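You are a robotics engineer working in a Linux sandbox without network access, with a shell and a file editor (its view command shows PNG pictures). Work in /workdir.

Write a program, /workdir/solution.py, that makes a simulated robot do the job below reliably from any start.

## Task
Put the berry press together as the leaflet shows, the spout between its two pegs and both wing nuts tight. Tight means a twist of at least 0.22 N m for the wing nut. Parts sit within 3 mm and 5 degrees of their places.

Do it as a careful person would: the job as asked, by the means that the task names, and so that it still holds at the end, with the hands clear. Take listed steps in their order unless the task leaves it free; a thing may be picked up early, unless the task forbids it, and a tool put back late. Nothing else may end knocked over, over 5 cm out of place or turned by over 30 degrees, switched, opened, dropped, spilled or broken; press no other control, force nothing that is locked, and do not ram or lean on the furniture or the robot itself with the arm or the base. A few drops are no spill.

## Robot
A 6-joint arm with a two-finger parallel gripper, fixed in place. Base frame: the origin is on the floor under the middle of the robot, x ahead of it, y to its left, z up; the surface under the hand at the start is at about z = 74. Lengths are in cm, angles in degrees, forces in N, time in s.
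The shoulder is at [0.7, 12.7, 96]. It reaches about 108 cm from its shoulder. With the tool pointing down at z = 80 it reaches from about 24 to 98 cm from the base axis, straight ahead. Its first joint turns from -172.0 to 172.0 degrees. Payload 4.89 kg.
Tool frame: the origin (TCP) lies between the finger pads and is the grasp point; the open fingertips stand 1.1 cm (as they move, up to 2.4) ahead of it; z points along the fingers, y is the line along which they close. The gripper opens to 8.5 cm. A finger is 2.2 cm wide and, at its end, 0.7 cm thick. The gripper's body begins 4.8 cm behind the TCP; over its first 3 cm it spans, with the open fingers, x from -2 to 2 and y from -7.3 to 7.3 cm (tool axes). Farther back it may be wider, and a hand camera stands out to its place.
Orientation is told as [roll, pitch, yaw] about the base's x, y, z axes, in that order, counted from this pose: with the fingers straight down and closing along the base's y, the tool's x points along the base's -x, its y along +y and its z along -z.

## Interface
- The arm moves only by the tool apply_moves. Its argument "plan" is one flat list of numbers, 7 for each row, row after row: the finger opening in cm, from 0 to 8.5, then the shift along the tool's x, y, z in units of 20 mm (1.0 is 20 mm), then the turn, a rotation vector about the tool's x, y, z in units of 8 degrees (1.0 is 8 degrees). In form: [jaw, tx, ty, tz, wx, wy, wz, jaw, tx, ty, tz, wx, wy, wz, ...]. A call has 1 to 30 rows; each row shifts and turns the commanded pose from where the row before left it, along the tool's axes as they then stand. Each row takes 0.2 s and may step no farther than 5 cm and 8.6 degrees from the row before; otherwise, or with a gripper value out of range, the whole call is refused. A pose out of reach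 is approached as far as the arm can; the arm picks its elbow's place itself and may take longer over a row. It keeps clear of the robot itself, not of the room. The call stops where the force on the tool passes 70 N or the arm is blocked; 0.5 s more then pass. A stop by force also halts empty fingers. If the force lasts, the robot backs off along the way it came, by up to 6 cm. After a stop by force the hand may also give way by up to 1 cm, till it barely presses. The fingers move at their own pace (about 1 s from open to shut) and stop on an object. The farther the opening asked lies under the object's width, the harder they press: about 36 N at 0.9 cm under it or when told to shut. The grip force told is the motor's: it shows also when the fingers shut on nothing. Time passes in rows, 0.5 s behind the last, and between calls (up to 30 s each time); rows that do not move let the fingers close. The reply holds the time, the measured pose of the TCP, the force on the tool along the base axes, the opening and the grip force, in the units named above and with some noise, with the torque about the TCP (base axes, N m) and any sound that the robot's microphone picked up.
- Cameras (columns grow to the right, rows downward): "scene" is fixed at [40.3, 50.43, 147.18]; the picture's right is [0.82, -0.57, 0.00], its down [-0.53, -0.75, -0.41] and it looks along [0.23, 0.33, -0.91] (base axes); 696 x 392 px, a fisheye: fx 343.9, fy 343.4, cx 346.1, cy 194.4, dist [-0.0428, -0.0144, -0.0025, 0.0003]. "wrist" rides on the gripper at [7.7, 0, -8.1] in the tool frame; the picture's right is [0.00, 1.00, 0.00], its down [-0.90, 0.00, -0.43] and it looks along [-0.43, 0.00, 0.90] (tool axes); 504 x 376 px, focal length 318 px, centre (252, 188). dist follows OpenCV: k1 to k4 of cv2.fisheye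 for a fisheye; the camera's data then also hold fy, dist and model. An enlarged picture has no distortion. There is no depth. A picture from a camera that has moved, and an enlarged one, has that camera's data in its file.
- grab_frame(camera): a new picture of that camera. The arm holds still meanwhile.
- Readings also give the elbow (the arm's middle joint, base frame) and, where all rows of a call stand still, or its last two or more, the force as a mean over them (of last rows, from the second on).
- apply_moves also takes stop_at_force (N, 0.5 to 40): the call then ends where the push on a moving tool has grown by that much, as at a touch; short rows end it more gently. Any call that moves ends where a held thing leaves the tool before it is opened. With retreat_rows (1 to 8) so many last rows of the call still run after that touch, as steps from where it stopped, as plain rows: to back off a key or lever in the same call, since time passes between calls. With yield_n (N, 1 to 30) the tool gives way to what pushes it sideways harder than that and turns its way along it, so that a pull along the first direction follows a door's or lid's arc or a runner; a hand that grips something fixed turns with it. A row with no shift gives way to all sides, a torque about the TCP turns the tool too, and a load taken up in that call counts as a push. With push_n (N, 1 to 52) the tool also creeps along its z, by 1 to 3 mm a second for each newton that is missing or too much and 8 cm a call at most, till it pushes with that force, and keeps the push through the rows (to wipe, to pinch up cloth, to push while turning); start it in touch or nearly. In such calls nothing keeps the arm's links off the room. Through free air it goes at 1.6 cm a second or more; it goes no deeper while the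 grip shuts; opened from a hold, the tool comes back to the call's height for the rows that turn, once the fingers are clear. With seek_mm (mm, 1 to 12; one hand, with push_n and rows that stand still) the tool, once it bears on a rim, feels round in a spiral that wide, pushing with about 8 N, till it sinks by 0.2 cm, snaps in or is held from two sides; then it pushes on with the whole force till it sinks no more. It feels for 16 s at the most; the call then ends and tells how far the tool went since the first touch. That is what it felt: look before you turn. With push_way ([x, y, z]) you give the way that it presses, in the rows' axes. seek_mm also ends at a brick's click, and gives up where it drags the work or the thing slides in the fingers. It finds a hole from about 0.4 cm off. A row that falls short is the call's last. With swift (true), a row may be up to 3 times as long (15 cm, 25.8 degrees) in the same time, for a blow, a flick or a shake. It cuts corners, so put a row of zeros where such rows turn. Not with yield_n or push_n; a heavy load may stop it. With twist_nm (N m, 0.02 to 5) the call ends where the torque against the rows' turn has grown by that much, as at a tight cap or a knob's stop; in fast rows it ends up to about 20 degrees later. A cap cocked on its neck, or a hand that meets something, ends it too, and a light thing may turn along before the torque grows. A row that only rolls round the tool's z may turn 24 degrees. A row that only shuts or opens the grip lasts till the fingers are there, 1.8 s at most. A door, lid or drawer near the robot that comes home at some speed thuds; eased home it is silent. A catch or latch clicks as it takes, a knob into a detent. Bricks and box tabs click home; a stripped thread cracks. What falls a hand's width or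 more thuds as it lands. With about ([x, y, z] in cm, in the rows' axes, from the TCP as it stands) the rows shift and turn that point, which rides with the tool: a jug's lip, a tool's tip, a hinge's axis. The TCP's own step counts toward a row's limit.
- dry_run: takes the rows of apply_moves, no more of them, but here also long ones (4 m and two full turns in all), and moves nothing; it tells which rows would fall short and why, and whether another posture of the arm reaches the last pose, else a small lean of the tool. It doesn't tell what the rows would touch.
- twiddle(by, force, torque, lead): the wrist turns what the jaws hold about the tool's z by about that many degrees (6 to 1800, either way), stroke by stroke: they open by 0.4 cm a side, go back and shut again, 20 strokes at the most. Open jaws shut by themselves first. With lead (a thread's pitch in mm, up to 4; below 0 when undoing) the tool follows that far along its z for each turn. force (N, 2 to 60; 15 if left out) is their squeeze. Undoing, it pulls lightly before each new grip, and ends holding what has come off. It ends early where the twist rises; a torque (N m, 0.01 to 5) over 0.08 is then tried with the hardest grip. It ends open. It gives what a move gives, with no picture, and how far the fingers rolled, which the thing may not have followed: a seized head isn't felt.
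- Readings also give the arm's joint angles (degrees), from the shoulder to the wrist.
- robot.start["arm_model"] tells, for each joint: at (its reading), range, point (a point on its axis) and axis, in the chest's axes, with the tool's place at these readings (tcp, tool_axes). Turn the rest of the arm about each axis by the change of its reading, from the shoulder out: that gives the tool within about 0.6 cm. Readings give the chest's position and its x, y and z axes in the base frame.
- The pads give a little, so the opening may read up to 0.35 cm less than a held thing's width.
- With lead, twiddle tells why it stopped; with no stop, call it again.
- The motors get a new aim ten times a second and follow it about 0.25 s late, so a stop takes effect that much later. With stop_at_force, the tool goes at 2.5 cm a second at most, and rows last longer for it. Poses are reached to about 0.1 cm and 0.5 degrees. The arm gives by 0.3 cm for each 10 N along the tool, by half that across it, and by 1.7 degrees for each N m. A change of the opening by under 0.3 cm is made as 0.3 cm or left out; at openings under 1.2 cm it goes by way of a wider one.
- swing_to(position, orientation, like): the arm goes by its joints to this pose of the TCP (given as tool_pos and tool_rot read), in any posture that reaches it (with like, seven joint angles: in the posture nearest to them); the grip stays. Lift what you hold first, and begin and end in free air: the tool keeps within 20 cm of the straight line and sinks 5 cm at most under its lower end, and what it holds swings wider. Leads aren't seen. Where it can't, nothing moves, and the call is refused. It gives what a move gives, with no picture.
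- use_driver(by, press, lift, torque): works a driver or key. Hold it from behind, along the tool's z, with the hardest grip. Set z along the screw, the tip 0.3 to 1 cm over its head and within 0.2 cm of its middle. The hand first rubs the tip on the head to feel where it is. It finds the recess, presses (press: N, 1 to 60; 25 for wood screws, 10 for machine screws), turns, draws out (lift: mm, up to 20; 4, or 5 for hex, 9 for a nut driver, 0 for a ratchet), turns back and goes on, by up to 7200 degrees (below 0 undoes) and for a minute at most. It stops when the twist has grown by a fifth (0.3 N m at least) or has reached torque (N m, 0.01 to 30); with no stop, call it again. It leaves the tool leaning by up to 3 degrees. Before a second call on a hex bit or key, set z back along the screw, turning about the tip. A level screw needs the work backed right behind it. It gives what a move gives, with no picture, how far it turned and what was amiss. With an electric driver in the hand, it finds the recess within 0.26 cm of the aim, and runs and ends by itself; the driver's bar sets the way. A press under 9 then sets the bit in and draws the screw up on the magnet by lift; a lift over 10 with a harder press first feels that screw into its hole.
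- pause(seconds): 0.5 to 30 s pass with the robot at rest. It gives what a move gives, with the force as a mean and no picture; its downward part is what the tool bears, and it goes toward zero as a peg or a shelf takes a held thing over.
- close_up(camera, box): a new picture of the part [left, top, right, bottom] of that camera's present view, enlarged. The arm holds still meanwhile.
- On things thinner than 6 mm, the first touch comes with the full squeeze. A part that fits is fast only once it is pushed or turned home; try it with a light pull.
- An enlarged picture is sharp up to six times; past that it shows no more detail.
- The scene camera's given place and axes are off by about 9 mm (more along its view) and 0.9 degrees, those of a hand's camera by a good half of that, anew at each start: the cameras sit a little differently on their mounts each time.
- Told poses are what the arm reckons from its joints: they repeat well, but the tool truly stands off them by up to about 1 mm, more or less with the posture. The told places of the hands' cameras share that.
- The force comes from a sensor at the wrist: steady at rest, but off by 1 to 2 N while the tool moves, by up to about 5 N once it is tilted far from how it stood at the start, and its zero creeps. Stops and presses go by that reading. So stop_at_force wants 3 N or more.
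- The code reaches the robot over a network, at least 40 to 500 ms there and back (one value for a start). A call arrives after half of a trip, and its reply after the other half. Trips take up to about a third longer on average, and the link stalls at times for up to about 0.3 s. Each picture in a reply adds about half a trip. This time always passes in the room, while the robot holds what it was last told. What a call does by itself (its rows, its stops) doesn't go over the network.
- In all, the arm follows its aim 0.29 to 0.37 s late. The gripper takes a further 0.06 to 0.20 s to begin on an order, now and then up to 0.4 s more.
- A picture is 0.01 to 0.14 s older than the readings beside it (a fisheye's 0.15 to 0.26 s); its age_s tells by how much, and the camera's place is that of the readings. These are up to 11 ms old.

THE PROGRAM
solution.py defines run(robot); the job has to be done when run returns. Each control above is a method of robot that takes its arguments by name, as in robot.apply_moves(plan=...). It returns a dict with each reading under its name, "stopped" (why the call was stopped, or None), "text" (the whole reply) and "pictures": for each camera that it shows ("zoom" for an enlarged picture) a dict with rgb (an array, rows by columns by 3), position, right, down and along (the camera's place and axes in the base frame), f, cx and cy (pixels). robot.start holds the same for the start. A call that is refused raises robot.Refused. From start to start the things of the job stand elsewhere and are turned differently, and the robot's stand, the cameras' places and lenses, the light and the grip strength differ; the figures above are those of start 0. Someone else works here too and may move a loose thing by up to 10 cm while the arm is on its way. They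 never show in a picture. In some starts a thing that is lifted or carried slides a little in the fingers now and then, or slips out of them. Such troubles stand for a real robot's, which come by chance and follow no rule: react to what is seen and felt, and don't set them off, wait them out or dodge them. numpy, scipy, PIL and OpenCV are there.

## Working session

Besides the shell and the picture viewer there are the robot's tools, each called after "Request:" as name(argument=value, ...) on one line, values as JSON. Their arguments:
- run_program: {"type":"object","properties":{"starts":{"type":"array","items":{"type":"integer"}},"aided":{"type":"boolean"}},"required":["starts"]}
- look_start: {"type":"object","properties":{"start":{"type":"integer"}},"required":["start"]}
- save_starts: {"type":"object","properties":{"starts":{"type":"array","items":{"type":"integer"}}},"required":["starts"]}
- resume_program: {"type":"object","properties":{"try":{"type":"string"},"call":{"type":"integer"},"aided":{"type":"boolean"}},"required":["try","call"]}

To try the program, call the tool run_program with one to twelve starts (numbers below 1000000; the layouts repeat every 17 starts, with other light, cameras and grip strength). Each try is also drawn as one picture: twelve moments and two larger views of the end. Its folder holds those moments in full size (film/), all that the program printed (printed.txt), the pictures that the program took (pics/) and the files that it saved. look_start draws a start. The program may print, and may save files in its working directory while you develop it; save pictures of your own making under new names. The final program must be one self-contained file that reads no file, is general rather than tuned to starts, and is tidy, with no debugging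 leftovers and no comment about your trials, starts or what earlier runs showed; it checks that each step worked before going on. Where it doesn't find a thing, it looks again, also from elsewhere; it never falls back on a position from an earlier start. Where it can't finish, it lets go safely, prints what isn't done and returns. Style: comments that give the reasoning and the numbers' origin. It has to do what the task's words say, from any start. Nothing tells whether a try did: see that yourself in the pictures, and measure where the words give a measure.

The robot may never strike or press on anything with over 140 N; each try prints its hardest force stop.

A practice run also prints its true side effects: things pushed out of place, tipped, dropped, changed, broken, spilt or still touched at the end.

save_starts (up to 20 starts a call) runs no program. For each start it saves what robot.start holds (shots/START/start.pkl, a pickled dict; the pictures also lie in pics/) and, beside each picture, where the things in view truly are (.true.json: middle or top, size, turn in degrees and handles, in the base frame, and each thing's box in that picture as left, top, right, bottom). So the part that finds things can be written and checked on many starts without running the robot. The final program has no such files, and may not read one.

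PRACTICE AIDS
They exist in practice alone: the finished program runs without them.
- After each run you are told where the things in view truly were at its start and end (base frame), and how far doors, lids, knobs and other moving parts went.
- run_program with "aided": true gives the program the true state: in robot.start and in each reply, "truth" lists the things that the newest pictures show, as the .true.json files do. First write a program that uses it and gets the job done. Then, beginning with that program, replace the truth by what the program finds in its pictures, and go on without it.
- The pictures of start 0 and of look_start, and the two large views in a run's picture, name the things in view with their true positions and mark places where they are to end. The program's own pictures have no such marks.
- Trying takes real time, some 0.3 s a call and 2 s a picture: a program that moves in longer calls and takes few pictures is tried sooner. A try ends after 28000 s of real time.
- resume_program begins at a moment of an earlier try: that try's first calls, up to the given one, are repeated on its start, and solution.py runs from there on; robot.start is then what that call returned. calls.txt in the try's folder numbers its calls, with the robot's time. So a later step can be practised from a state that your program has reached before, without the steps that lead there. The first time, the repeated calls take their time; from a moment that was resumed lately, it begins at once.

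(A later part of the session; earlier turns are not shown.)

```bash
cd /workdir; grep -B1 -E "fallen\? .*t10[678]" runs/083_start122/dev.txt | grep -v '^--' | sed -E 's/ +/ /g' | cut -c1-130 | head -24; k=$(grep -B1 -E "fallen\? .*t10[678]" runs/083_start122/dev.txt | grep -oE "fit[0-9]+" | head -1 | sed 's/fit/f/'); python3 tmp/lg.py 083_start122 3 1 $k
```

```text
[567 1104s v116] fit201 ram 0.68 by [-0.23 -0. 0.06] [ 0.6 -0.1 0.6] err(0.07,-0.01,-0.05 w-0.0 t107.1/107)
[567 1104s v116] fallen? False [38.8 93.4 79.2] err(0.07,-0.01,0.16 w-0.0 t107.1/107)
[641 1259s v139] fit232 ram 0.66 by [ 0.06 -0.04 0.08] [0.6 0.9 0.3] err(0.10,0.04,0.02 w0.0 t108.1/107)
[641 1259s v139] fallen? False [38.8 93.5 79.3] err(0.10,0.04,0.09 w0.0 t108.1/107)
[699 1380s v157] fit276 ram 0.68 by [-0.14 0.08 -0.11] [ 0.2 -0.5 0.5] err(0.03,-0.12,0.03 w-0.0 t107.2/107)
[699 1380s v157] fallen? False [38.8 93.3 79.2] err(0.03,-0.12,0.13 w-0.0 t107.2/107)
[773 1534s v180] fit307 ram 0.65 by [-0.09 0.06 0. ] [ 0. -0.1 0.4] err(0.03,-0.16,0.06 w-0.0 t107.2/107)
[773 1534s v180] fallen? False [38.8 93.3 79.2] err(0.03,-0.16,0.16 w-0.0 t107.2/107)
[791 1566s v186] fit335 ram 0.11 by [0.03 0.02 0.02] [-0.2 -0.1 0.1] err(-15.14,6.95,0.23 w-0.0 t106.2/107)
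[791 1566s v186] fallen? False [ 31.8 106. 79.2] err(-15.14,6.95,0.26 w-0.0 t106.2/107)
[829 1641s v198] fit353 ram 0.68 by [0.15 0.03 0.1 ] [-1.2 0.8 0.3] err(0.10,0.06,-0.01 w0.0 t108.2/107)
[829 1641s v198] fallen? False [38.8 93.5 79.3] err(0.10,0.06,0.10 w0.0 t108.2/107)
[905 1798s v222] fit387 ram 0.66 by [-0.09 -0.05 0.1 ] [ 0.6 -1.2 0.4] err(0.11,0.06,0.00 w-0.0 t108.3/107)
[905 1798s v222] fallen? False [38.8 93.5 79.3] err(0.11,0.06,0.10 w-0.0 t108.3/107)
[962 1917s v240] fit424 ram 0.66 by [ 0.09 -0.13 -0.08] [0.2 0.1 0.6] err(0.01,-0.10,0.04 w-0.0 t107.2/107)
[962 1917s v240] fallen? False [38.7 93.3 79.2] err(0.01,-0.10,0.16 w-0.0 t107.2/107)
[1038 2076s v264] fit458 ram 0.68 by [ 0.16 -0.08 0.11] [0.3 0.6 0.6] err(0.11,0.07,-0.04 w-0.0 t107.8/107)
[1038 2076s v264] fallen? True [38.8 93.5 79.2] err(0.11,0.07,0.11 w-0.0 t107.8/107)
[1067 2135s v273] fit473 ram 0.68 by [-0.12 0.04 0.11] [ 0.2 -1.3 0.3] err(0.10,0.03,-0.01 w-0.0 t108.1/107)
[1067 2135s v273] fallen? False [38.8 93.5 79.2] err(0.10,0.03,0.07 w-0.0 t108.1/107)
[1076 2156s v276] fit487 ram 0.66 by [-0.05 0.08 0.01] [-0.1 -0. 0.3] err(-0.01,-0.18,0.06 w-0.0 t107.4/107)
[1076 2156s v276] fallen? False [38.7 93.2 79.2] err(-0.01,-0.18,0.15 w-0.0 t107.4/107)
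[1143 2297s v297] fit507 ram 0.66 by [ 0.04 0.13 -0.11] [-0.1 0.5 0.6] err(0.03,-0.13,0.05 w0.0 t107.2/107)
[1143 2297s v297] fallen? False [38.8 93.3 79.2] err(0.03,-0.13,0.13 w0.0 t107.2/107)
```

View /workdir/tmp/m.png

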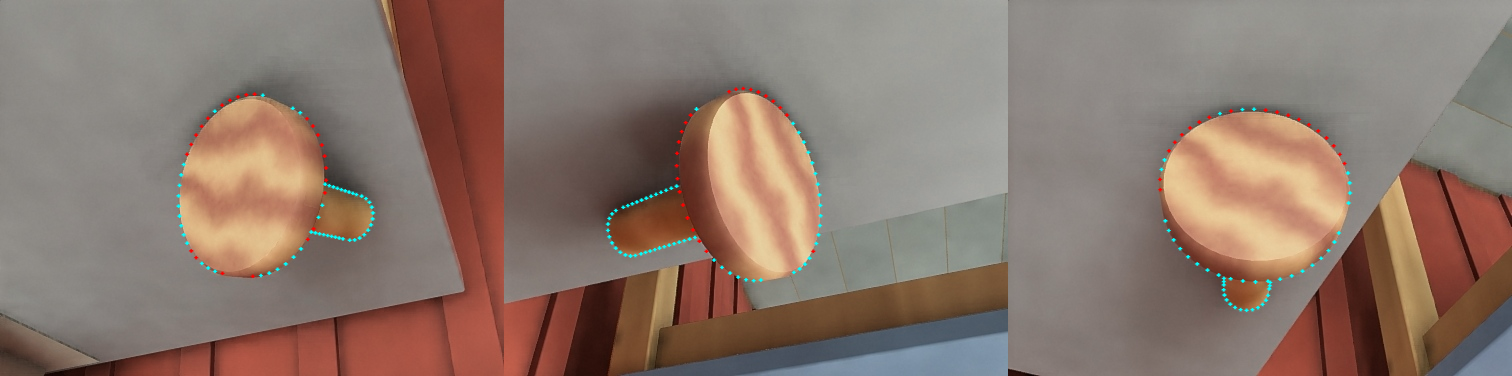

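```bash
cd /workdir && wc -l src/*.py && cat build.sh && cat res.sh && cat dev/lost.py && diff -rq src bak/083
```

```text
   114 src/1_geometry.py
   258 src/2_shapes.py
   311 src/3_arm.py
   424 src/4_eye.py
   307 src/5_scene.py
   675 src/6_job.py
  2089 total
#!/bin/bash
# ./build.sh [extra files...] : concatenates the sources (and development extras) into solution.py
cd /workdir; cat src/[0-9]_*.py "$@" > solution.py
#!/bin/bash
# ./res.sh RUN STEP [LASTSTEP] [extra.py]: builds a solution that resumes at that step; prints the call number
cd /workdir
python3 - "$@" <<'P'
import sys,pickle
run,k=sys.argv[1],int(sys.argv[2]); last=int(sys.argv[3]) if len(sys.argv)>3 else 99
raw=open(f'runs/{run}/state{k}.pkl','rb').read(); d=pickle.loads(raw)
open('dev/resume.py','w').write(f'''
DEV['first'],DEV['last']={k},{last}
_jrun=Job.run
def _resumed(s):
    open('in.pkl','wb').write({raw!r}); load_state(s,'in.pkl'); _jrun(s)
Job.run=_resumed
''')
print('resume',run,'call',d['calls'])
P
./build.sh dev/hooks.py $4 dev/resume.py
_ls=load_state
def load_state(job,path):
    _ls(job,path); n=job.scene.all_of(NUT)[1]; n.pose=flat(76,22.8,74.3,0); job.scene.forget(n); job.arm.aim=job.arm.pose; job.arm.jaw=0.0; job.scene.seen.clear()
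```

```bash
cd /workdir && cat src/6_job.py
```

```text
# ---------------------------------------------------------------------------------------------
# Holding and placing
# ---------------------------------------------------------------------------------------------

ATTEMPTS = 8                                  # for each step; a part can slip several times over
NEAR, LEVEL = 0.3, 5.0                        # the task's 3 mm and 5 degrees
FALLEN = 25.0                                 # up to this tilt, the usual grips take a part
HOVER = 6.0                                   # height over a grip from which it is checked
CLEAR = 2.2                                   # height over a seat's entry from which it is aimed at
PITCH = 0.15                                  # how far a nut sinks in one turn
THREAD_START = 19.9                           # over the table: a nut slides down the rod so far
TIGHT = 0.42                                  # N m at rest; the task's 0.22 plus the sensor's noise

# Places to try beside a seat. Each catches a part from 0.15 cm off, so they overlap.
PECKS = [(0, 0), (0.22, 0), (-0.22, 0), (0, 0.22), (0, -0.22), (0.44, 0), (-0.44, 0)]


class Grip:
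    """A way to hold a part: the tool's pose in the part's frame, and the finger openings.

    tip is where the middle of the fingertips' edge goes when the tool is upright. A leaning
    tool is raised and put ahead, so that the lower corner of that edge takes its place.
    width is the part's; before and after are the openings for coming and for letting go.
    """

    def __init__(self, tip, yaw, lean, width, before, after, cost=0.0, cant=np.eye(4)):
        slant = np.sin(np.radians(lean))
        tip = np.array(tip) + along(yaw) * 1.3 * slant + UP * 1.1 * abs(slant)
        self.pose = at(tip, cant @ tool_pose(0, 0, 0, yaw, lean)) @ shift(-UP * fingertip(width))
        self.width, self.before, self.after = width, before, after
        self.cost = cost + abs(lean) / 30
        self.way = UP                         # the side from which the hand comes
        self.kind = (width, round(yaw / 10), lean)


def leans(most):
    """A leaning tool reaches farther, and past what stands in the way."""
    return range(-most, most + 1, 15)


GRIPS = {
    # One finger deep in a stave's pocket and one outside: the rim alone gives too little hold.
    # Canted, the fingers bear where the pan's weight presses. Two grips lie aside, to miss a peg.
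    PAN: [Grip(along(a) * 7.4 + along(a + 90) * aside + UP * 1.1, a + side, lean, 2.12, 2.5, 2.5,
               cost=abs(aside) / 4 + abs(lean) / 8, cant=turn(along(a + 90) * 8))
          for a, aside in ((0, 0), (45, 0), (90, 0), (135, 0), (180, 0), (225, 0.5), (315, -0.5))
          for side in (90, -90) for lean in (0, 8, -8, 16, -16)],
    # By the faces, or by the edges where a rod leaves no room for a finger.
    STAVE: [Grip(UP * tip, yaw + side, lean, *openings, cost=(tip - 7.8) / 2 + yaw / 300)
            for yaw, openings in ((0, (1.0, 2.6, 1.8)), (90, (3.8, 4.8, 4.6)))
            for tip in (7.8, 8.7) for side in (0, 180) for lean in leans(15)],
    # By its wall, and not deep: the inner finger comes down on a stave's top.
    HOOP: [Grip(along(a) * 6.0 + UP * 1.3, a + side, lean, 1.3, 3.5, 2.4, cost=abs(lean) / 30)
           for a in range(0, 360, 45) for side in (90, -90) for lean in leans(15)],
    # By its stem, with the whole length of the pads.
    RAM: [Grip(UP * 8.4, yaw, lean, 3.2, 5.5, 4.5)
          for yaw in range(0, 360, 30) for lean in leans(30)],
    # Off its middle, so that the camera sees one of the holes.
    BEAM: [Grip(UP * 0.4 - along(yaw) * 4, yaw, lean, 3.6, 5.5, 5.0)
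           for yaw in (0, 180) for lean in leans(30)],
    # By the hub, with the wings between the fingers; or by the wing tips.
    NUT: [*(Grip(UP * 0.38, yaw + off, lean, HUB_WIDTH, 3.8, 3.8, cost=abs(off) / 50)
            for yaw in (0, 180) for off in (0, 22, -22) for lean in leans(45)),
          *(Grip(UP * 0.9, yaw, lean, 4.9, 6.2, 6.0, cost=1.0)
            for yaw in (90, 270) for lean in leans(45))],
}

# Where a part that has fallen over can be pinched: a point, the way across it, and the width.
PINCHES = {
    STAVE: [(UP * z, way, width) for z in (1.8, 5.5, 9.2) for way, width in ((EX, 3.8), (EY, 1.0))],
    BEAM: [([x, 0, 1.1], way, width) for x in (0, 4, -4) for way, width in ((EY, 3.6), (UP, 2.2))],
    RAM: [(UP * z, along(a), 3.2) for z in (5.5, 8) for a in range(0, 180, 20)],
    NUT: [(UP * 2.0, EX, 4.8), (UP * 0.9, UP, 1.8)],
}
# Tilts at which these may be let go: their middles are then still over their feet. A nut is
# always left tilted, since the fingers have to stand upright to catch its lower wing.
RIGHTS_ITSELF = {NUT: [20], RAM: [0, 30], BEAM: [0, 40]}


def rescue_grips(part):
    """Grips from above on a part that has fallen over. At best the fingers are canted to lie
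    flat on its faces. Level ones need less room, and the part then turns between them."""
    grips, body = [], Solids(part.shape.solids)
    for point, way, width in PINCHES.get(part.shape, []) if tilt_of(part.pose) > FALLEN else []:
        point, way = moved(part.pose, point), part.pose[:3, :3] @ way
        slope = np.degrees(np.arcsin(way[2]))
        deepest = min(1.5, point[2] - part.corners()[:, 2].min() - 0.08)
        depths = {deepest, min(deepest, 0.4), -0.5} if part.shape is STAVE else {deepest}
        cants = {0, slope} if 5 < abs(slope) < 35 and part.shape is not NUT else {0}
        spares = (1.8, 0.6)                   # of the opening; the narrow one fits beside a wall
        for angle, depth, side, lean, spare in product(cants, depths, (90, -90), leans(60), spares):
            cant, askew = turn(along(bearing(way) - 90) * angle), abs(slope - angle)
            if askew > 60 or depth < 0 and width > 1:
                continue
            grip = Grip(point - cant[:3, 2] * depth, bearing(way) + side, lean, width,
                        min(width + spare + askew / 25, 6.6), width + 1.2,
                        abs(angle) / 30 + askew / 15 - depth - spare, cant)
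            grip.pose, grip.way = inv(part.pose) @ grip.pose, cant[:3, 2] @ part.pose[:3, :3]
            palm = hand_balls(width)
            palm = palm[palm[:, 2] < -4]
            if (body.distance(moved(grip.pose, palm[:, :3])) > palm[:, 3]).all():
                grips.append(grip)
    return grips


class Seat:
    """Where a part goes: poses that are all as good, in the frame of the thing that bears it.

    entry is how far over its seat the part first meets something, force the push (N) that tells
    a stop, and slack how much higher than its seat it may stop. The fingers may come close to
    the things in brushed. A seat with play takes a part that is that far aside and only partly
    home, to be brought home in another way. ledges are poses of the part on a flat place
    near the seat, where its foot can be felt for.
    """

    def __init__(self, bearer, poses, entry, force, slack=0.5, brushed=(), play=0.0, ledges=()):
        self.bearer, self.poses, self.entry, self.ledges = bearer, poses, entry, ledges
        self.force, self.slack, self.brushed, self.play = force, slack, list(brushed), play

    def pose(self, index=0, height=0.0):
        return shift(UP * height) @ self.bearer.pose @ self.poses[index]

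    def nearest(self, part):
        return min(map(self.pose, range(len(self.poses))),
                   key=lambda pose: norm(rotvec(part.pose @ inv(pose))))

    def miss(self, part):
        """The step from its place to the part's middle."""
        middle = part.middle()
        return middle - moved(self.nearest(part) @ inv(part.pose), middle)

    def holds(self, part):
        miss, tilt = self.miss(part), tilt_of(part.pose)
        if self.play:
            return norm(miss[:2]) < self.play and miss[2] < self.slack and tilt < 2 * LEVEL
        return norm(miss) < NEAR and tilt < LEVEL


Choice = namedtuple('Choice', 'score grip index')


class Hand:
    """Takes parts and puts them down."""

    def __init__(self, scene):
        self.scene, self.arm, self.eye = scene, scene.arm, scene.eye
        self.grip = None                      # the one in use
        self.failures = []                    # grips that went wrong; others are tried first

    def ease(self, poses, obstacles, opening):
        """How comfortably the hand fits at these poses: up to 2, and below 0 if it doesn't."""
        room = min(self.arm.room(pose, obstacles, opening) for pose in poses)
        return min(room, 1) + min(map(self.arm.ease, poses)) if room > 0.05 else -np.inf

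    def roomiest(self, options, skip, opening):
        """Of some lists of poses, the one that leaves the hand most room."""
        obstacles = self.arm.obstacles(skip)
        scores = [self.ease(poses, obstacles, opening) for poses in options]
        if max(scores) < 0:
            raise NoWay('there is no room for the hand')
        return options[np.argmax(scores)]

    def choose(self, part, seat, grips):
        """The grip and the index of the seat's pose that leave most room at both ends."""
        obstacles = self.arm.obstacles([part], floor=0)
        at_seat = self.arm.obstacles([part] + seat.brushed, floor=0)
        best = Choice(-np.inf, None, None)
        for grip in grips:
            poses = [part.pose @ shift(grip.way * height) @ grip.pose for height in (0, HOVER)]
            taking = 0 if self.arm.held else self.ease(poses, obstacles, grip.before)
            taking -= grip.cost + 0.5 * self.failures.count(grip.kind)
            for index in range(len(seat.poses)):
                if taking + 2 > best.score:
                    poses = [seat.pose(index, z) @ grip.pose for z in (0, seat.entry + CLEAR)]
                    score = taking + self.ease(poses, at_seat, grip.after)
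                    if score > best.score:
                        best = Choice(score, grip, index)
        return best if best.grip else None

    def take(self, part, grip):
        """Checks the part's place from close by, comes down by feel, grips it and lifts it."""
        arm, way = self.arm, part.pose[:3, :3] @ grip.way
        self.grip = grip
        arm.travel(shift(way * HOVER) @ part.pose @ grip.pose)
        arm.grip(grip.before)
        if self.eye.best_fit([self.eye.zoom(part.points())], [part], [part.pose],
                             (0.5, 0.5, 0, 0, 0, 0 if part.shape is RAM else 4)) < TRACKED:
            if part in self.scene.stock:      # from now on it is looked for apart from its holder
                self.scene.forget(part)
            raise Setback(f'the {part.name} is not where it was')
        grasp = part.pose @ grip.pose
        arm.settle(shift(way * 3) @ grasp)
        if not arm.touch(grasp, 7, 0.3):
            arm.settle(grasp, 0.08)
        short = (place(arm.pose) - place(grasp)) @ way
        self.scene.forget(part)
        if short > 0.3:
            raise Setback(f'the fingers met something over the {part.name}')
        try:
            arm.grip(0.0)
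        except Setback:                       # a part that turns between the fingers ends the call
            arm.grip(0.0)
        if arm.gap < 0.6 or grip in GRIPS[part.shape] and abs(arm.gap - grip.width) > PADS_GIVE:
            arm.grip(grip.before)
            raise Setback(f'the fingers missed the {part.name}')
        arm.held, arm.hold = part, inv(shift(way * short) @ grasp) @ part.pose
        arm.width = arm.gap
        arm.rise(4.0, 1.2)

    def aim_at(self, seat, index, slide=2.5):
        """Hovers over the seat, and looks at it and at the part until the two are in line. The
        part may have slid so far; as a rule, by most of the pads' length."""
        arm, scene, part = self.arm, self.scene, self.arm.held
        for look in range(4):
            goal = seat.pose(index, seat.entry + CLEAR) @ inv(arm.hold)
            if look == 0 or norm(place(goal) - place(arm.aim)) > 1.5:
                arm.travel(goal, 3.0)
            else:
                arm.move(goal, 1.0)
            wide = self.eye.snap()
            scene.fit_held([self.eye.zoom(part.points(), 1.5)], slide)
            if seat.bearer in scene.press and scene.track([wide], seat.bearer) < GONE:
                raise Setback(f'the {seat.bearer.name} is not where it was')
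            wanted = moved(seat.pose(index, seat.entry + CLEAR), part.shape.edges[:, :3])
            if norm(part.points() - wanted).max() < 0.45:
                return

    def gauge(self, seat, hold):
        """Feels on a ledge how far the part has slid from an earlier hold. From above, the
        camera can miss that by 1 cm, and a stop on a rim would then pass for one in the seat."""
        arm = self.arm
        deepest = (arm.pose @ (hold - arm.hold))[2, 3] + 0.6      # if it hasn't slid at all
        options = [[shift(UP * z) @ seat.bearer.pose @ ledge @ inv(arm.hold)
                    for z in (CLEAR, -deepest)] for ledge in seat.ledges]
        above, below = self.roomiest(options, [], arm.gap)
        arm.travel(above, 2.0)
        if not arm.touch(below, seat.force):
            raise Setback(f'the {arm.held.name} meets nothing where it should')
        slid = (arm.pose - below)[2, 3] - 0.6
        arm.hold = inv(arm.pose) @ shift(-UP * slid) @ arm.pose @ hold
        arm.rise(CLEAR, 1.0)

    def put(self, seat, index):
        """Lowers the held part into its seat, by feel, and lets go only when it is down.

        Where it meets a rim, it is lifted a little and tried beside that place; if that is in
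        vain too, it is looked at anew.
        """
        arm, part = self.arm, self.arm.held
        for again in range(3):
            hold = arm.hold
            self.aim_at(seat, index)
            if seat.ledges and (again or abs(arm.hold - hold)[2, 3] > 0.25):
                self.gauge(seat, hold)
                self.aim_at(seat, index, 0.05)
            short = seat.entry
            for x, y in PECKS:
                aside = shift([x, y, 0]) @ inv(arm.hold)
                arm.settle(seat.pose(index, short + 0.5) @ aside)
                arm.touch(seat.pose(index, -0.6) @ aside, seat.force)
                short = part.pose[2, 3] - seat.pose(index)[2, 3]
                if short < seat.slack:
                    part.pose = seat.pose(index)
                    return self.release()
                arm.rise(0.5)
            print(f'The {part.name} stopped {short:.1f} cm short of its place.')
            arm.rise(seat.entry + CLEAR - short - 0.5, 1.0)
        raise Setback(f'the {part.name} does not go in')

    def release(self):
        """Opens just enough, and takes the fingers up past the part's top."""
        arm = self.arm
        arm.let_go(self.grip.after)
        self.grip = None
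        if tilt_of(arm.aim @ DOWN) > 35:      # a finger may lie under the part
            arm.move(arm.aim @ shift(-UP * 3), 1.0)
        arm.rise(4.5, 1.5)

    def free_spots(self, part):
        """Seats on the table, best first: upright; so little tilted that the part falls on its
< truncated lines 281-377 >
....all_of(shape)[0]

    def install(self, part, seat):
        """Brings a part to its seat, and sees that it is there: at a glance, or failing that
        from all sides."""
        scene = self.scene
        self.seats[part] = seat
        self.hand.bring(part, seat)
        if part.shape is STAVE and self.in_place(part, [scene.eye.zoom(part.points())]):
            return
        if not self.in_place(part, scene.inspect([part])):
            scene.forget(part)
            raise Setback(f'the {part.name} is not in its place')

    def in_place(self, part, views):
        return self.scene.measure(views, part) and self.seats[part].holds(part)

    def fit_pan(self):
        """The pegs, 1.6 cm high, let the pan down only with its spout between the close two."""
        self.install(self.one(PAN), Seat(self.scene.base, [shift(UP * PLATE_TOP)], 1.6, 8))

    def fit_stave(self, angle):
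        """Takes a stave that has gone astray, if there is one, before those in the holder."""
        scene, pan = self.scene, self.one(PAN)
        middle = along(angle) * POCKET_RADIUS + UP * POCKET_FLOOR
        seat = Seat(pan, [flat(*middle, angle + side) for side in (90, -90)], 2.3, 6, 0.75,
                    play=0.5, ledges=[flat(0, 0, RAM_SEAT, yaw) for yaw in range(0, 360, 45)])
        staves = scene.all_of(STAVE)
        there = [stave for stave in staves if stave in scene.press and norm(seat.miss(stave)) < 2]
        astray = [stave for stave in staves if stave not in scene.stock + scene.press]
        self.install((there + astray + scene.stock)[0], seat)

    def count_staves(self):
        """One stave may have upset another, so all are looked at before the hoop hides them."""
        scene = self.scene
        views = scene.inspect(scene.press[1:], 34)
        for stave in [stave for stave in scene.all_of(STAVE)
                      if stave not in scene.press or not self.in_place(stave, views)]:
            self.install(stave, self.seats[stave])

    def on_axis(self, height, step):
        """Poses over the pan, halfway to the base's axis: the pegs give it 0.2 cm of play."""
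        x, y, _ = place(inv(self.one(PAN).pose) @ self.scene.base.pose) / 2
        return [flat(x, y, height, yaw) for yaw in range(0, 360, step)]

    def fit_hoop(self):
        """The inner finger lands on a stave before the hoop is down; it sinks the rest."""
        hoop = self.one(HOOP)
        seat = Seat(self.one(PAN), self.on_axis(POCKET_FLOOR + HOOP_SEAT, 45),
                    STAVE_LENGTH - HOOP_SEAT, 10, 1.8, self.scene.all_of(STAVE), 1.2)
        self.seats[hoop] = seat
        self.hand.bring(hoop, seat)
        self.seat_hoop(hoop, seat)

    def seat_hoop(self, hoop, seat):
        """The hoop binds on one stave before it is home. Let go, it tips away from that stave
        and takes it along; and staves that lean in stay so under its weight."""
        scene, staves = self.scene, self.scene.all_of(STAVE)
        for attempt in range(7):
            views = scene.inspect([hoop])
            if scene.measure(views, seat.bearer) and self.push_pan_back(0.1 + 0.03 * attempt):
                continue
            seat.poses = self.on_axis(POCKET_FLOOR + HOOP_SEAT, 45)
            home = seat.nearest(hoop)
            tipped = [home @ shift(along(a) * -0.8 + UP * 0.45) @ turn(along(a - 90) * 5)
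                      for a in range(0, 360, 45)]
            if not scene.measure(views, hoop, [home] + tipped):
                scene.forget(hoop)
                raise Setback('the hoop is not on the staves')
            for stave in staves:
                scene.measure(views, stave)
            top = [along(a) * 6.0 + UP * 2.3 for a in range(0, 360, 45)]
            here, there = moved(hoop.pose, top), moved(home, top)
            high, off = (here - there)[:, 2].argmax(), (here - there).mean(0) * [1, 1, 0]
            leaning = max(tilt_of(stave.pose) for stave in staves)
            if here[high, 2] > there[high, 2] + 0.25:
                self.press_down(here[high], there[high, 2], [hoop] + staves)
            elif max(norm(off), leaning / 10) < 0.15 + 0.02 * attempt:     # 0.1 cm for a degree
                return
            elif attempt and norm(off) > 0.15:    # it springs back unless it is pressed anew
                ahead = (here @ off).argmax()
                self.press_down(here[ahead], there[ahead, 2], [hoop] + staves)
            hoop.pose = home
            self.spread(home)
        raise Setback('the hoop does not settle on the staves')

    def push_pan_back(self, allowed):
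        """Towards its spout the pegs give the pan nearly 3 mm of play, and the hoop's push can
        take it there. The shut fingertips, 1.1 cm from middle to edge, then push the spout's end
        back to its place. Tells whether they did."""
        arm, base, pan = self.arm, self.scene.base, self.one(PAN)
        if place(inv(base.pose) @ pan.pose)[1] > -allowed:
            return False
        ends = moved(base.pose, [[0, -SPOUT_END - off, PLATE_TOP + 0.6] for off in (1, 0)])
        options = [[tool_pose(*end, yaw_of(base.pose) + 90, lean) @ shift([1.1, 0, -fingertip(0)])
                    for end in ends] for lean in (0, 15)]
        with suppress(NoWay):                 # the pan is within its 3 mm as it is
            beside, home = self.hand.roomiest(options, [pan], 0)
            arm.travel(shift(UP * 14) @ beside)
            arm.grip(0.0)
            arm.travel(beside, 2.0)
            arm.touch(home, 25, 0.15)
            arm.settle(home)
            arm.move(beside, 1.0)
            return True
        return False

    def press_down(self, point, height, skip):
        """Presses a point of a part down to that height with the shut fingertips. The arm gives,
        so an aim that lies 1.5 cm deeper makes a push of about 25 N."""
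        arm = self.arm
        above, below = self.hand.roomiest(
            [[tool_pose(*point[:2], z, yaw, lean) @ shift(-UP * fingertip(0))
              for z in (point[2] + 1, height - 1.5)]
             for lean in (0, 6, -6, 12, -12) for yaw in range(0, 360, 30)], skip, 0)
        arm.travel(shift(UP * 7) @ above)
        arm.grip(0.0)
        arm.settle(above)
        arm.follow(arm.line(above, below, 0.15, 2.0) + [below] * 4, stop_at_force=30)
        arm.rise(5.0, 1.5)

    def spread(self, home):
        """Sets each pair of staves upright, with the backs of the fingers on the basket's axis.

        Opened by 8.35 cm they span a little more than the 10.4 cm between two upright staves.
        They go round and back again, since the hoop drags some along as it finds the middle.
        """
        middle, turning = moved(home, UP * 2.1), (0, 45, 90, 135, 90, 45, 0)
        rounds = [[tool_pose(*middle, yaw_of(home) + first - angle) for angle in turning]
                  for first in range(0, 360, 45)]
        self.work_in_basket(rounds, 5.0, 8.35)

    def work_in_basket(self, rounds, idle, busy):
        """Lowers the fingers into the basket at the idle opening. At each pose of the handiest
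        of the rounds, they go to the busy opening and back."""
        arm, inner = self.arm, [part for part in self.scene.press if part is not self.scene.base]
        poses = self.hand.roomiest(rounds, inner, max(idle, busy))
        arm.travel(shift(UP * 5) @ poses[0])
        arm.grip(idle)
        if arm.touch(poses[0], 6, 0.5):
            raise Setback('the fingers met something in the basket')
        for pose in poses:
            arm.settle(pose)
            try:
                arm.grip(busy)
            finally:
                arm.grip(idle)
        arm.rise(5.0, 1.5)

    def fit_ram(self):
        """The ram has 0.3 cm of play in the basket. Where it has come to stand well aside, the
        fingers shut on its stem once more, and so push it to the middle."""
        ram, seat = self.one(RAM), Seat(self.one(PAN), self.on_axis(RAM_SEAT, 30), 9.5, 6, play=0.7)
        for attempt in range(4):
            self.install(ram, seat)
            miss = seat.miss(ram)
            if max(norm(miss[:2]), tilt_of(ram.pose) / 20) < 0.14 + 0.03 * attempt:
                return
            stem = moved(seat.pose(), UP * (RAM_HEIGHT - 1.2))
            self.work_in_basket([[tool_pose(*stem, bearing(miss) + side)] for side in (90, -90)],
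                                5.0, 0.0)
        raise Setback('the ram does not stand in the middle')

    def fit_beam(self):
        """Its two holes go over the rods, and it comes to rest on the ram."""
        poses = [flat(0, 0, BEAM_SEAT, yaw) for yaw in (0, 180)]
        self.install(self.one(BEAM), Seat(self.scene.base, poses, ROD_TOP - BEAM_SEAT, 6))

    def nut_seat(self, k, height):
        poses = [flat((ROD_X, -ROD_X)[k], 0, height, yaw) for yaw in range(0, 360, 20)]
        return Seat(self.scene.base, poses, ROD_TOP - height, 5, 1.0, [self.scene.base], 0.35)

    def fit_nut(self, k):
        """Sets a nut on its rod and runs it down to the beam. It isn't tightened yet: the beam
        rocks on the ram, so one nut alone would only tip it."""
        nut, seat = self.scene.all_of(NUT)[k], self.nut_seat(k, BEAM_SEAT + BEAM_HEIGHT)
        self.seats[nut] = seat
        self.hand.bring(nut, self.nut_seat(k, THREAD_START))
        tight = False                         # the second nut meets the beam as the first left it
        for _ in range(3):
            height = self.nut_height(nut)
            if height < (0.25 if tight else 0.1):
                return
            tight = self.screw(nut, height / PITCH * 360)
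        raise Setback('a wing nut does not go down its rod')

    def nut_height(self, nut):
        """Looks at a nut on its rod; tells how far it is over its place."""
        scene, views = self.scene, self.scene.inspect([nut], 24)
        if not scene.measure(views, nut, [nut.pose @ t for t in turns(180, 15)]):
            scene.forget(nut)
            raise Setback('a wing nut is not on its rod')
        seat = self.seats[nut].pose()
        nut.pose = flat(*place(seat)[:2], nut.pose[2, 3], yaw_of(nut.pose))
        return nut.pose[2, 3] - seat[2, 3]

    def screw(self, nut, angle):
        """Turns a nut clockwise by up to the angle, in half turns. Tells whether it is tight."""
        arm, beam_top = self.arm, self.seats[nut].pose()[2, 3]

        def grasp(yaw):                       # the fingertips stay 0.5 cm clear of the beam
            return tool_pose(*place(nut.pose)[:2], max(nut.pose[2, 3] + 2.8, beam_top + 2.95), yaw)

        wound_back = arm.linkage.heading(grasp(0)) + 75     # leaves the last joint half a turn
        yaw = wound_back + wrap(yaw_of(nut.pose) - wound_back, 180)
        arm.travel(shift(UP * 3.5) @ grasp(yaw))
        arm.grip(6.0)                         # wider than the wings, so that it can turn back
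        arm.settle(shift(UP * 2.5) @ grasp(yaw))
        if arm.touch(grasp(yaw), 6):
            raise Setback('the fingers met something over a wing nut')
        while True:
            arm.settle(grasp(yaw), 0.07)
            start = arm.roll
            room = ROLL_LIMIT - 21 - start    # a stop by torque comes up to 20 degrees late
            try:
                tight = self.stroke(min(angle, 180, room), nut.pose[2, 3] - beam_top < 0.25)
            finally:
                turned = arm.roll - start
                nut.pose = nut.pose @ flat(0, 0, -PITCH * turned / 360, -turned)
                arm.grip(6.0)
            angle, yaw = angle - turned, yaw - turned
            if tight or angle < 10:
                arm.rise(4.0, 1.5)
                return tight
            arm.twist(-180, 0, 22.5)
            yaw += 180

    def stroke(self, angle, gently):
        """Grips the nut and turns it. Where the torque rises, it goes on in small steps till
        the torque that remains at rest says that the nut is tight."""
        arm, idle = self.arm, self.arm.reading['ft_torque'][2]
        arm.grip(0.0)
        if abs(arm.gap - HUB_WIDTH) > PADS_GIVE + 0.1:
            raise Setback('the fingers missed a wing nut')
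        if arm.twist(angle, PITCH, 6 if gently else 18, twist_nm=0.3):
            while arm.roll < ROLL_LIMIT - 11:
                if abs(arm.rest()['ft_torque'][2] - idle) >= TIGHT:
                    return True
                arm.twist(7, PITCH, 3.5)
        return False

    def tighten(self):
        """The beam rocks on the ram, so the nuts get a turn each, back and forth, and stay level.
        The one that was tight first is tried once more after the other."""
        self.scene.find(self.scene.base)
        nuts, tight = self.scene.all_of(NUT), 0
        for k in range(1, 12):
            tight = tight + 1 if self.screw(nuts[k % 2], min(180 * k, 360)) else 0
            if tight == 3:
                return
        raise Setback('the wing nuts do not get tight')

    def review(self):
        """A last look at the whole press, which also takes the hand well clear of it."""
        scene = self.scene
        scene.find(scene.base)
        views = scene.inspect(scene.press[1:], 38)
        for part, seat in self.seats.items():
            seen = scene.measure(views, part)
            distance, angle = norm(seat.miss(part)), tilt_of(part.pose)
            if seen and (distance > NEAR or angle > LEVEL):
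                raise Setback(f'a {part.name} is {distance:.2f} cm and {angle:.0f} degrees off')

    def steps(self):
        """The staves that face the rods come first: they need the room beside them."""
        return ([('find the parts', self.scene.discover), ('put the pan on', self.fit_pan)]
                + [('stand the staves in', self.fit_stave, angle)
                   for angle in (0, 180, 90, 45, 135, 225, 315, 270)]
                + [('stand the staves in', self.count_staves), ('put the hoop on', self.fit_hoop),
                   ('put the ram in', self.fit_ram), ('put the beam on', self.fit_beam)]
                + [('run the wing nuts on', self.fit_nut, k) for k in (0, 1)]
                + [('tighten the wing nuts', self.tighten),
                   ('see that every part is in its place', self.review)])

    def persist(self, step, *arguments):
        """Tries a step till it works; tells whether it did."""
        for attempt in range(ATTEMPTS):
            try:
                if attempt:
                    self.hand.recover()
                step(*arguments)
                return True
            except (Setback, self.arm.robot.Refused) as setback:
                print(f'Setback: {setback}.')
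        return False

    def run(self):
        steps = self.steps()
        while steps and self.persist(*steps[0][1:]):
            steps.pop(0)
        if steps:
            self.persist(self.hand.recover)
            print('Not done: ' + ', '.join(dict.fromkeys(step[0] for step in steps)) + '.')
        else:
            print('The press is together and both wing nuts are tight.')


def run(robot):
    Job(robot).run()
```

```bash
cd /workdir && sed -n 278,380p src/6_job.py
```

```text
    def free_spots(self, part):
        """Seats on the table, best first: upright; so little tilted that the part falls on its
        foot; and as it is. Each has the three free spots that are handiest for the arm."""
        obstacles, corners = self.arm.obstacles([part], floor=0), np.vstack(part.shape.corners)
        flips = [np.eye(4)] + [end_over_end(part.shape)] * (part.shape in (STAVE, BEAM))
        spots = sorted(self.scene.spots, key=lambda spot: (abs(norm(spot[:2]) - 70)
                                                           + 0.3 * norm(spot - place(part.pose))))
        for remaining in RIGHTS_ITSELF.get(part.shape, [0]) + [180]:
            attitudes = []
            for lean in (lean_of((part.pose @ flip)[:3, 2]) for flip in flips):
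                pose = turn(-unit(lean) * max(norm(lean) - remaining, 0)) @ part.pose
                attitudes.append(shift(-moved(pose, corners).mean(0)) @ pose)
            options = ([part.on_table(shift(spot) @ t @ attitude)
                        for t in turns(360, 30) for attitude in attitudes] for spot in spots)
            free = ([pose for pose in poses
                     if obstacles.distance(moved(pose, part.shape.edges[:, :3])).min() > 3]
                    for poses in options)
            poses = sum(islice(filter(None, free), 3), [])
            yield Seat(Thing('table', Shape(), np.eye(4)), poses, 1.5, 6, 1.5)

    def make_handy(self, part, seat):
        """Sets a part that has fallen over or lies awkwardly where it can be taken with ease."""
        lying = part.pose
        for spots in self.free_spots(part):
            if tilt_of(lying) < FALLEN:       # only spots from which it gets to its seat will do
                scores = []
                for part.pose in spots.poses:
                    choice = self.choose(part, seat, GRIPS[part.shape])
                    scores.append(choice.score if choice else -np.inf)
                part.pose = lying
                spots.poses = [pose for pose, score in zip(spots.poses, scores)
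                               if score > max(scores) - 1]
            if choice := self.choose(part, spots, GRIPS[part.shape] + rescue_grips(part)):
                self.take(part, choice.grip)
                return self.put(spots, choice.index)
        raise Setback(f'there is no way to hold the {part.name}')

    def park(self):
        """Puts the held part on a free spot, or failing that on whatever is under it."""
        arm, part = self.arm, self.arm.held
        for spots in self.free_spots(part):
            if choice := self.choose(part, spots, [self.grip]):
                with suppress(NoWay):
                    return self.put(spots, choice.index)
        arm.touch(shift(-UP * 0.5) @ part.on_table(part.pose) @ inv(arm.hold), 6)
        self.release()

    def withdraw(self):
        """Goes straight up till the hand, and what it holds, are clear of everything."""
        arm = self.arm
        for _ in range(5):
            room = arm.room(arm.aim, arm.obstacles(), max(arm.jaw, arm.gap), arm.cargo())
            if room > MARGINS[1] or arm.linkage.solve(shift(UP * 3) @ arm.aim) is None:
                return
            arm.rise(3.0, 1.5)

    def recover(self):
        """After a setback: takes the hand up, empties it, and trusts no earlier look."""
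        if self.grip:
            self.failures.append(self.grip.kind)
        self.scene.seen.clear()
        self.withdraw()
        if self.arm.held is not None:
            self.park()
        self.grip = None

    def bring(self, part, seat):
        """Brings a part to its seat on the press, unless it is there already."""
        scene = self.scene
        scene.find(scene.base)
        if part in scene.press:
            return
        if part.shape is STAVE:
            scene.find(scene.holder)
        for _ in range(4):
            scene.find(part)
            if seat.holds(part):
                return scene.press.append(part)
            if choice := self.choose(part, seat, GRIPS[part.shape]):
                self.take(part, choice.grip)
                self.put(seat, choice.index)
                return scene.press.append(part)
            self.make_handy(part, seat)
        raise Setback(f'there is no way to bring the {part.name} to its place')


# ---------------------------------------------------------------------------------------------
# The steps of the leaflet
# ---------------------------------------------------------------------------------------------

class Job:
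    def __init__(self, robot):
        self.arm = Arm(robot, [])
        self.scene = Scene(self.arm)
        self.hand = Hand(self.scene)
        self.seats = {}                       # of the parts that have been given one

    def one(self, shape):
        return self.scene.all_of(shape)[0]

    def install(self, part, seat):
        """Brings a part to its seat, and sees that it is there: at a glance, or failing that
```

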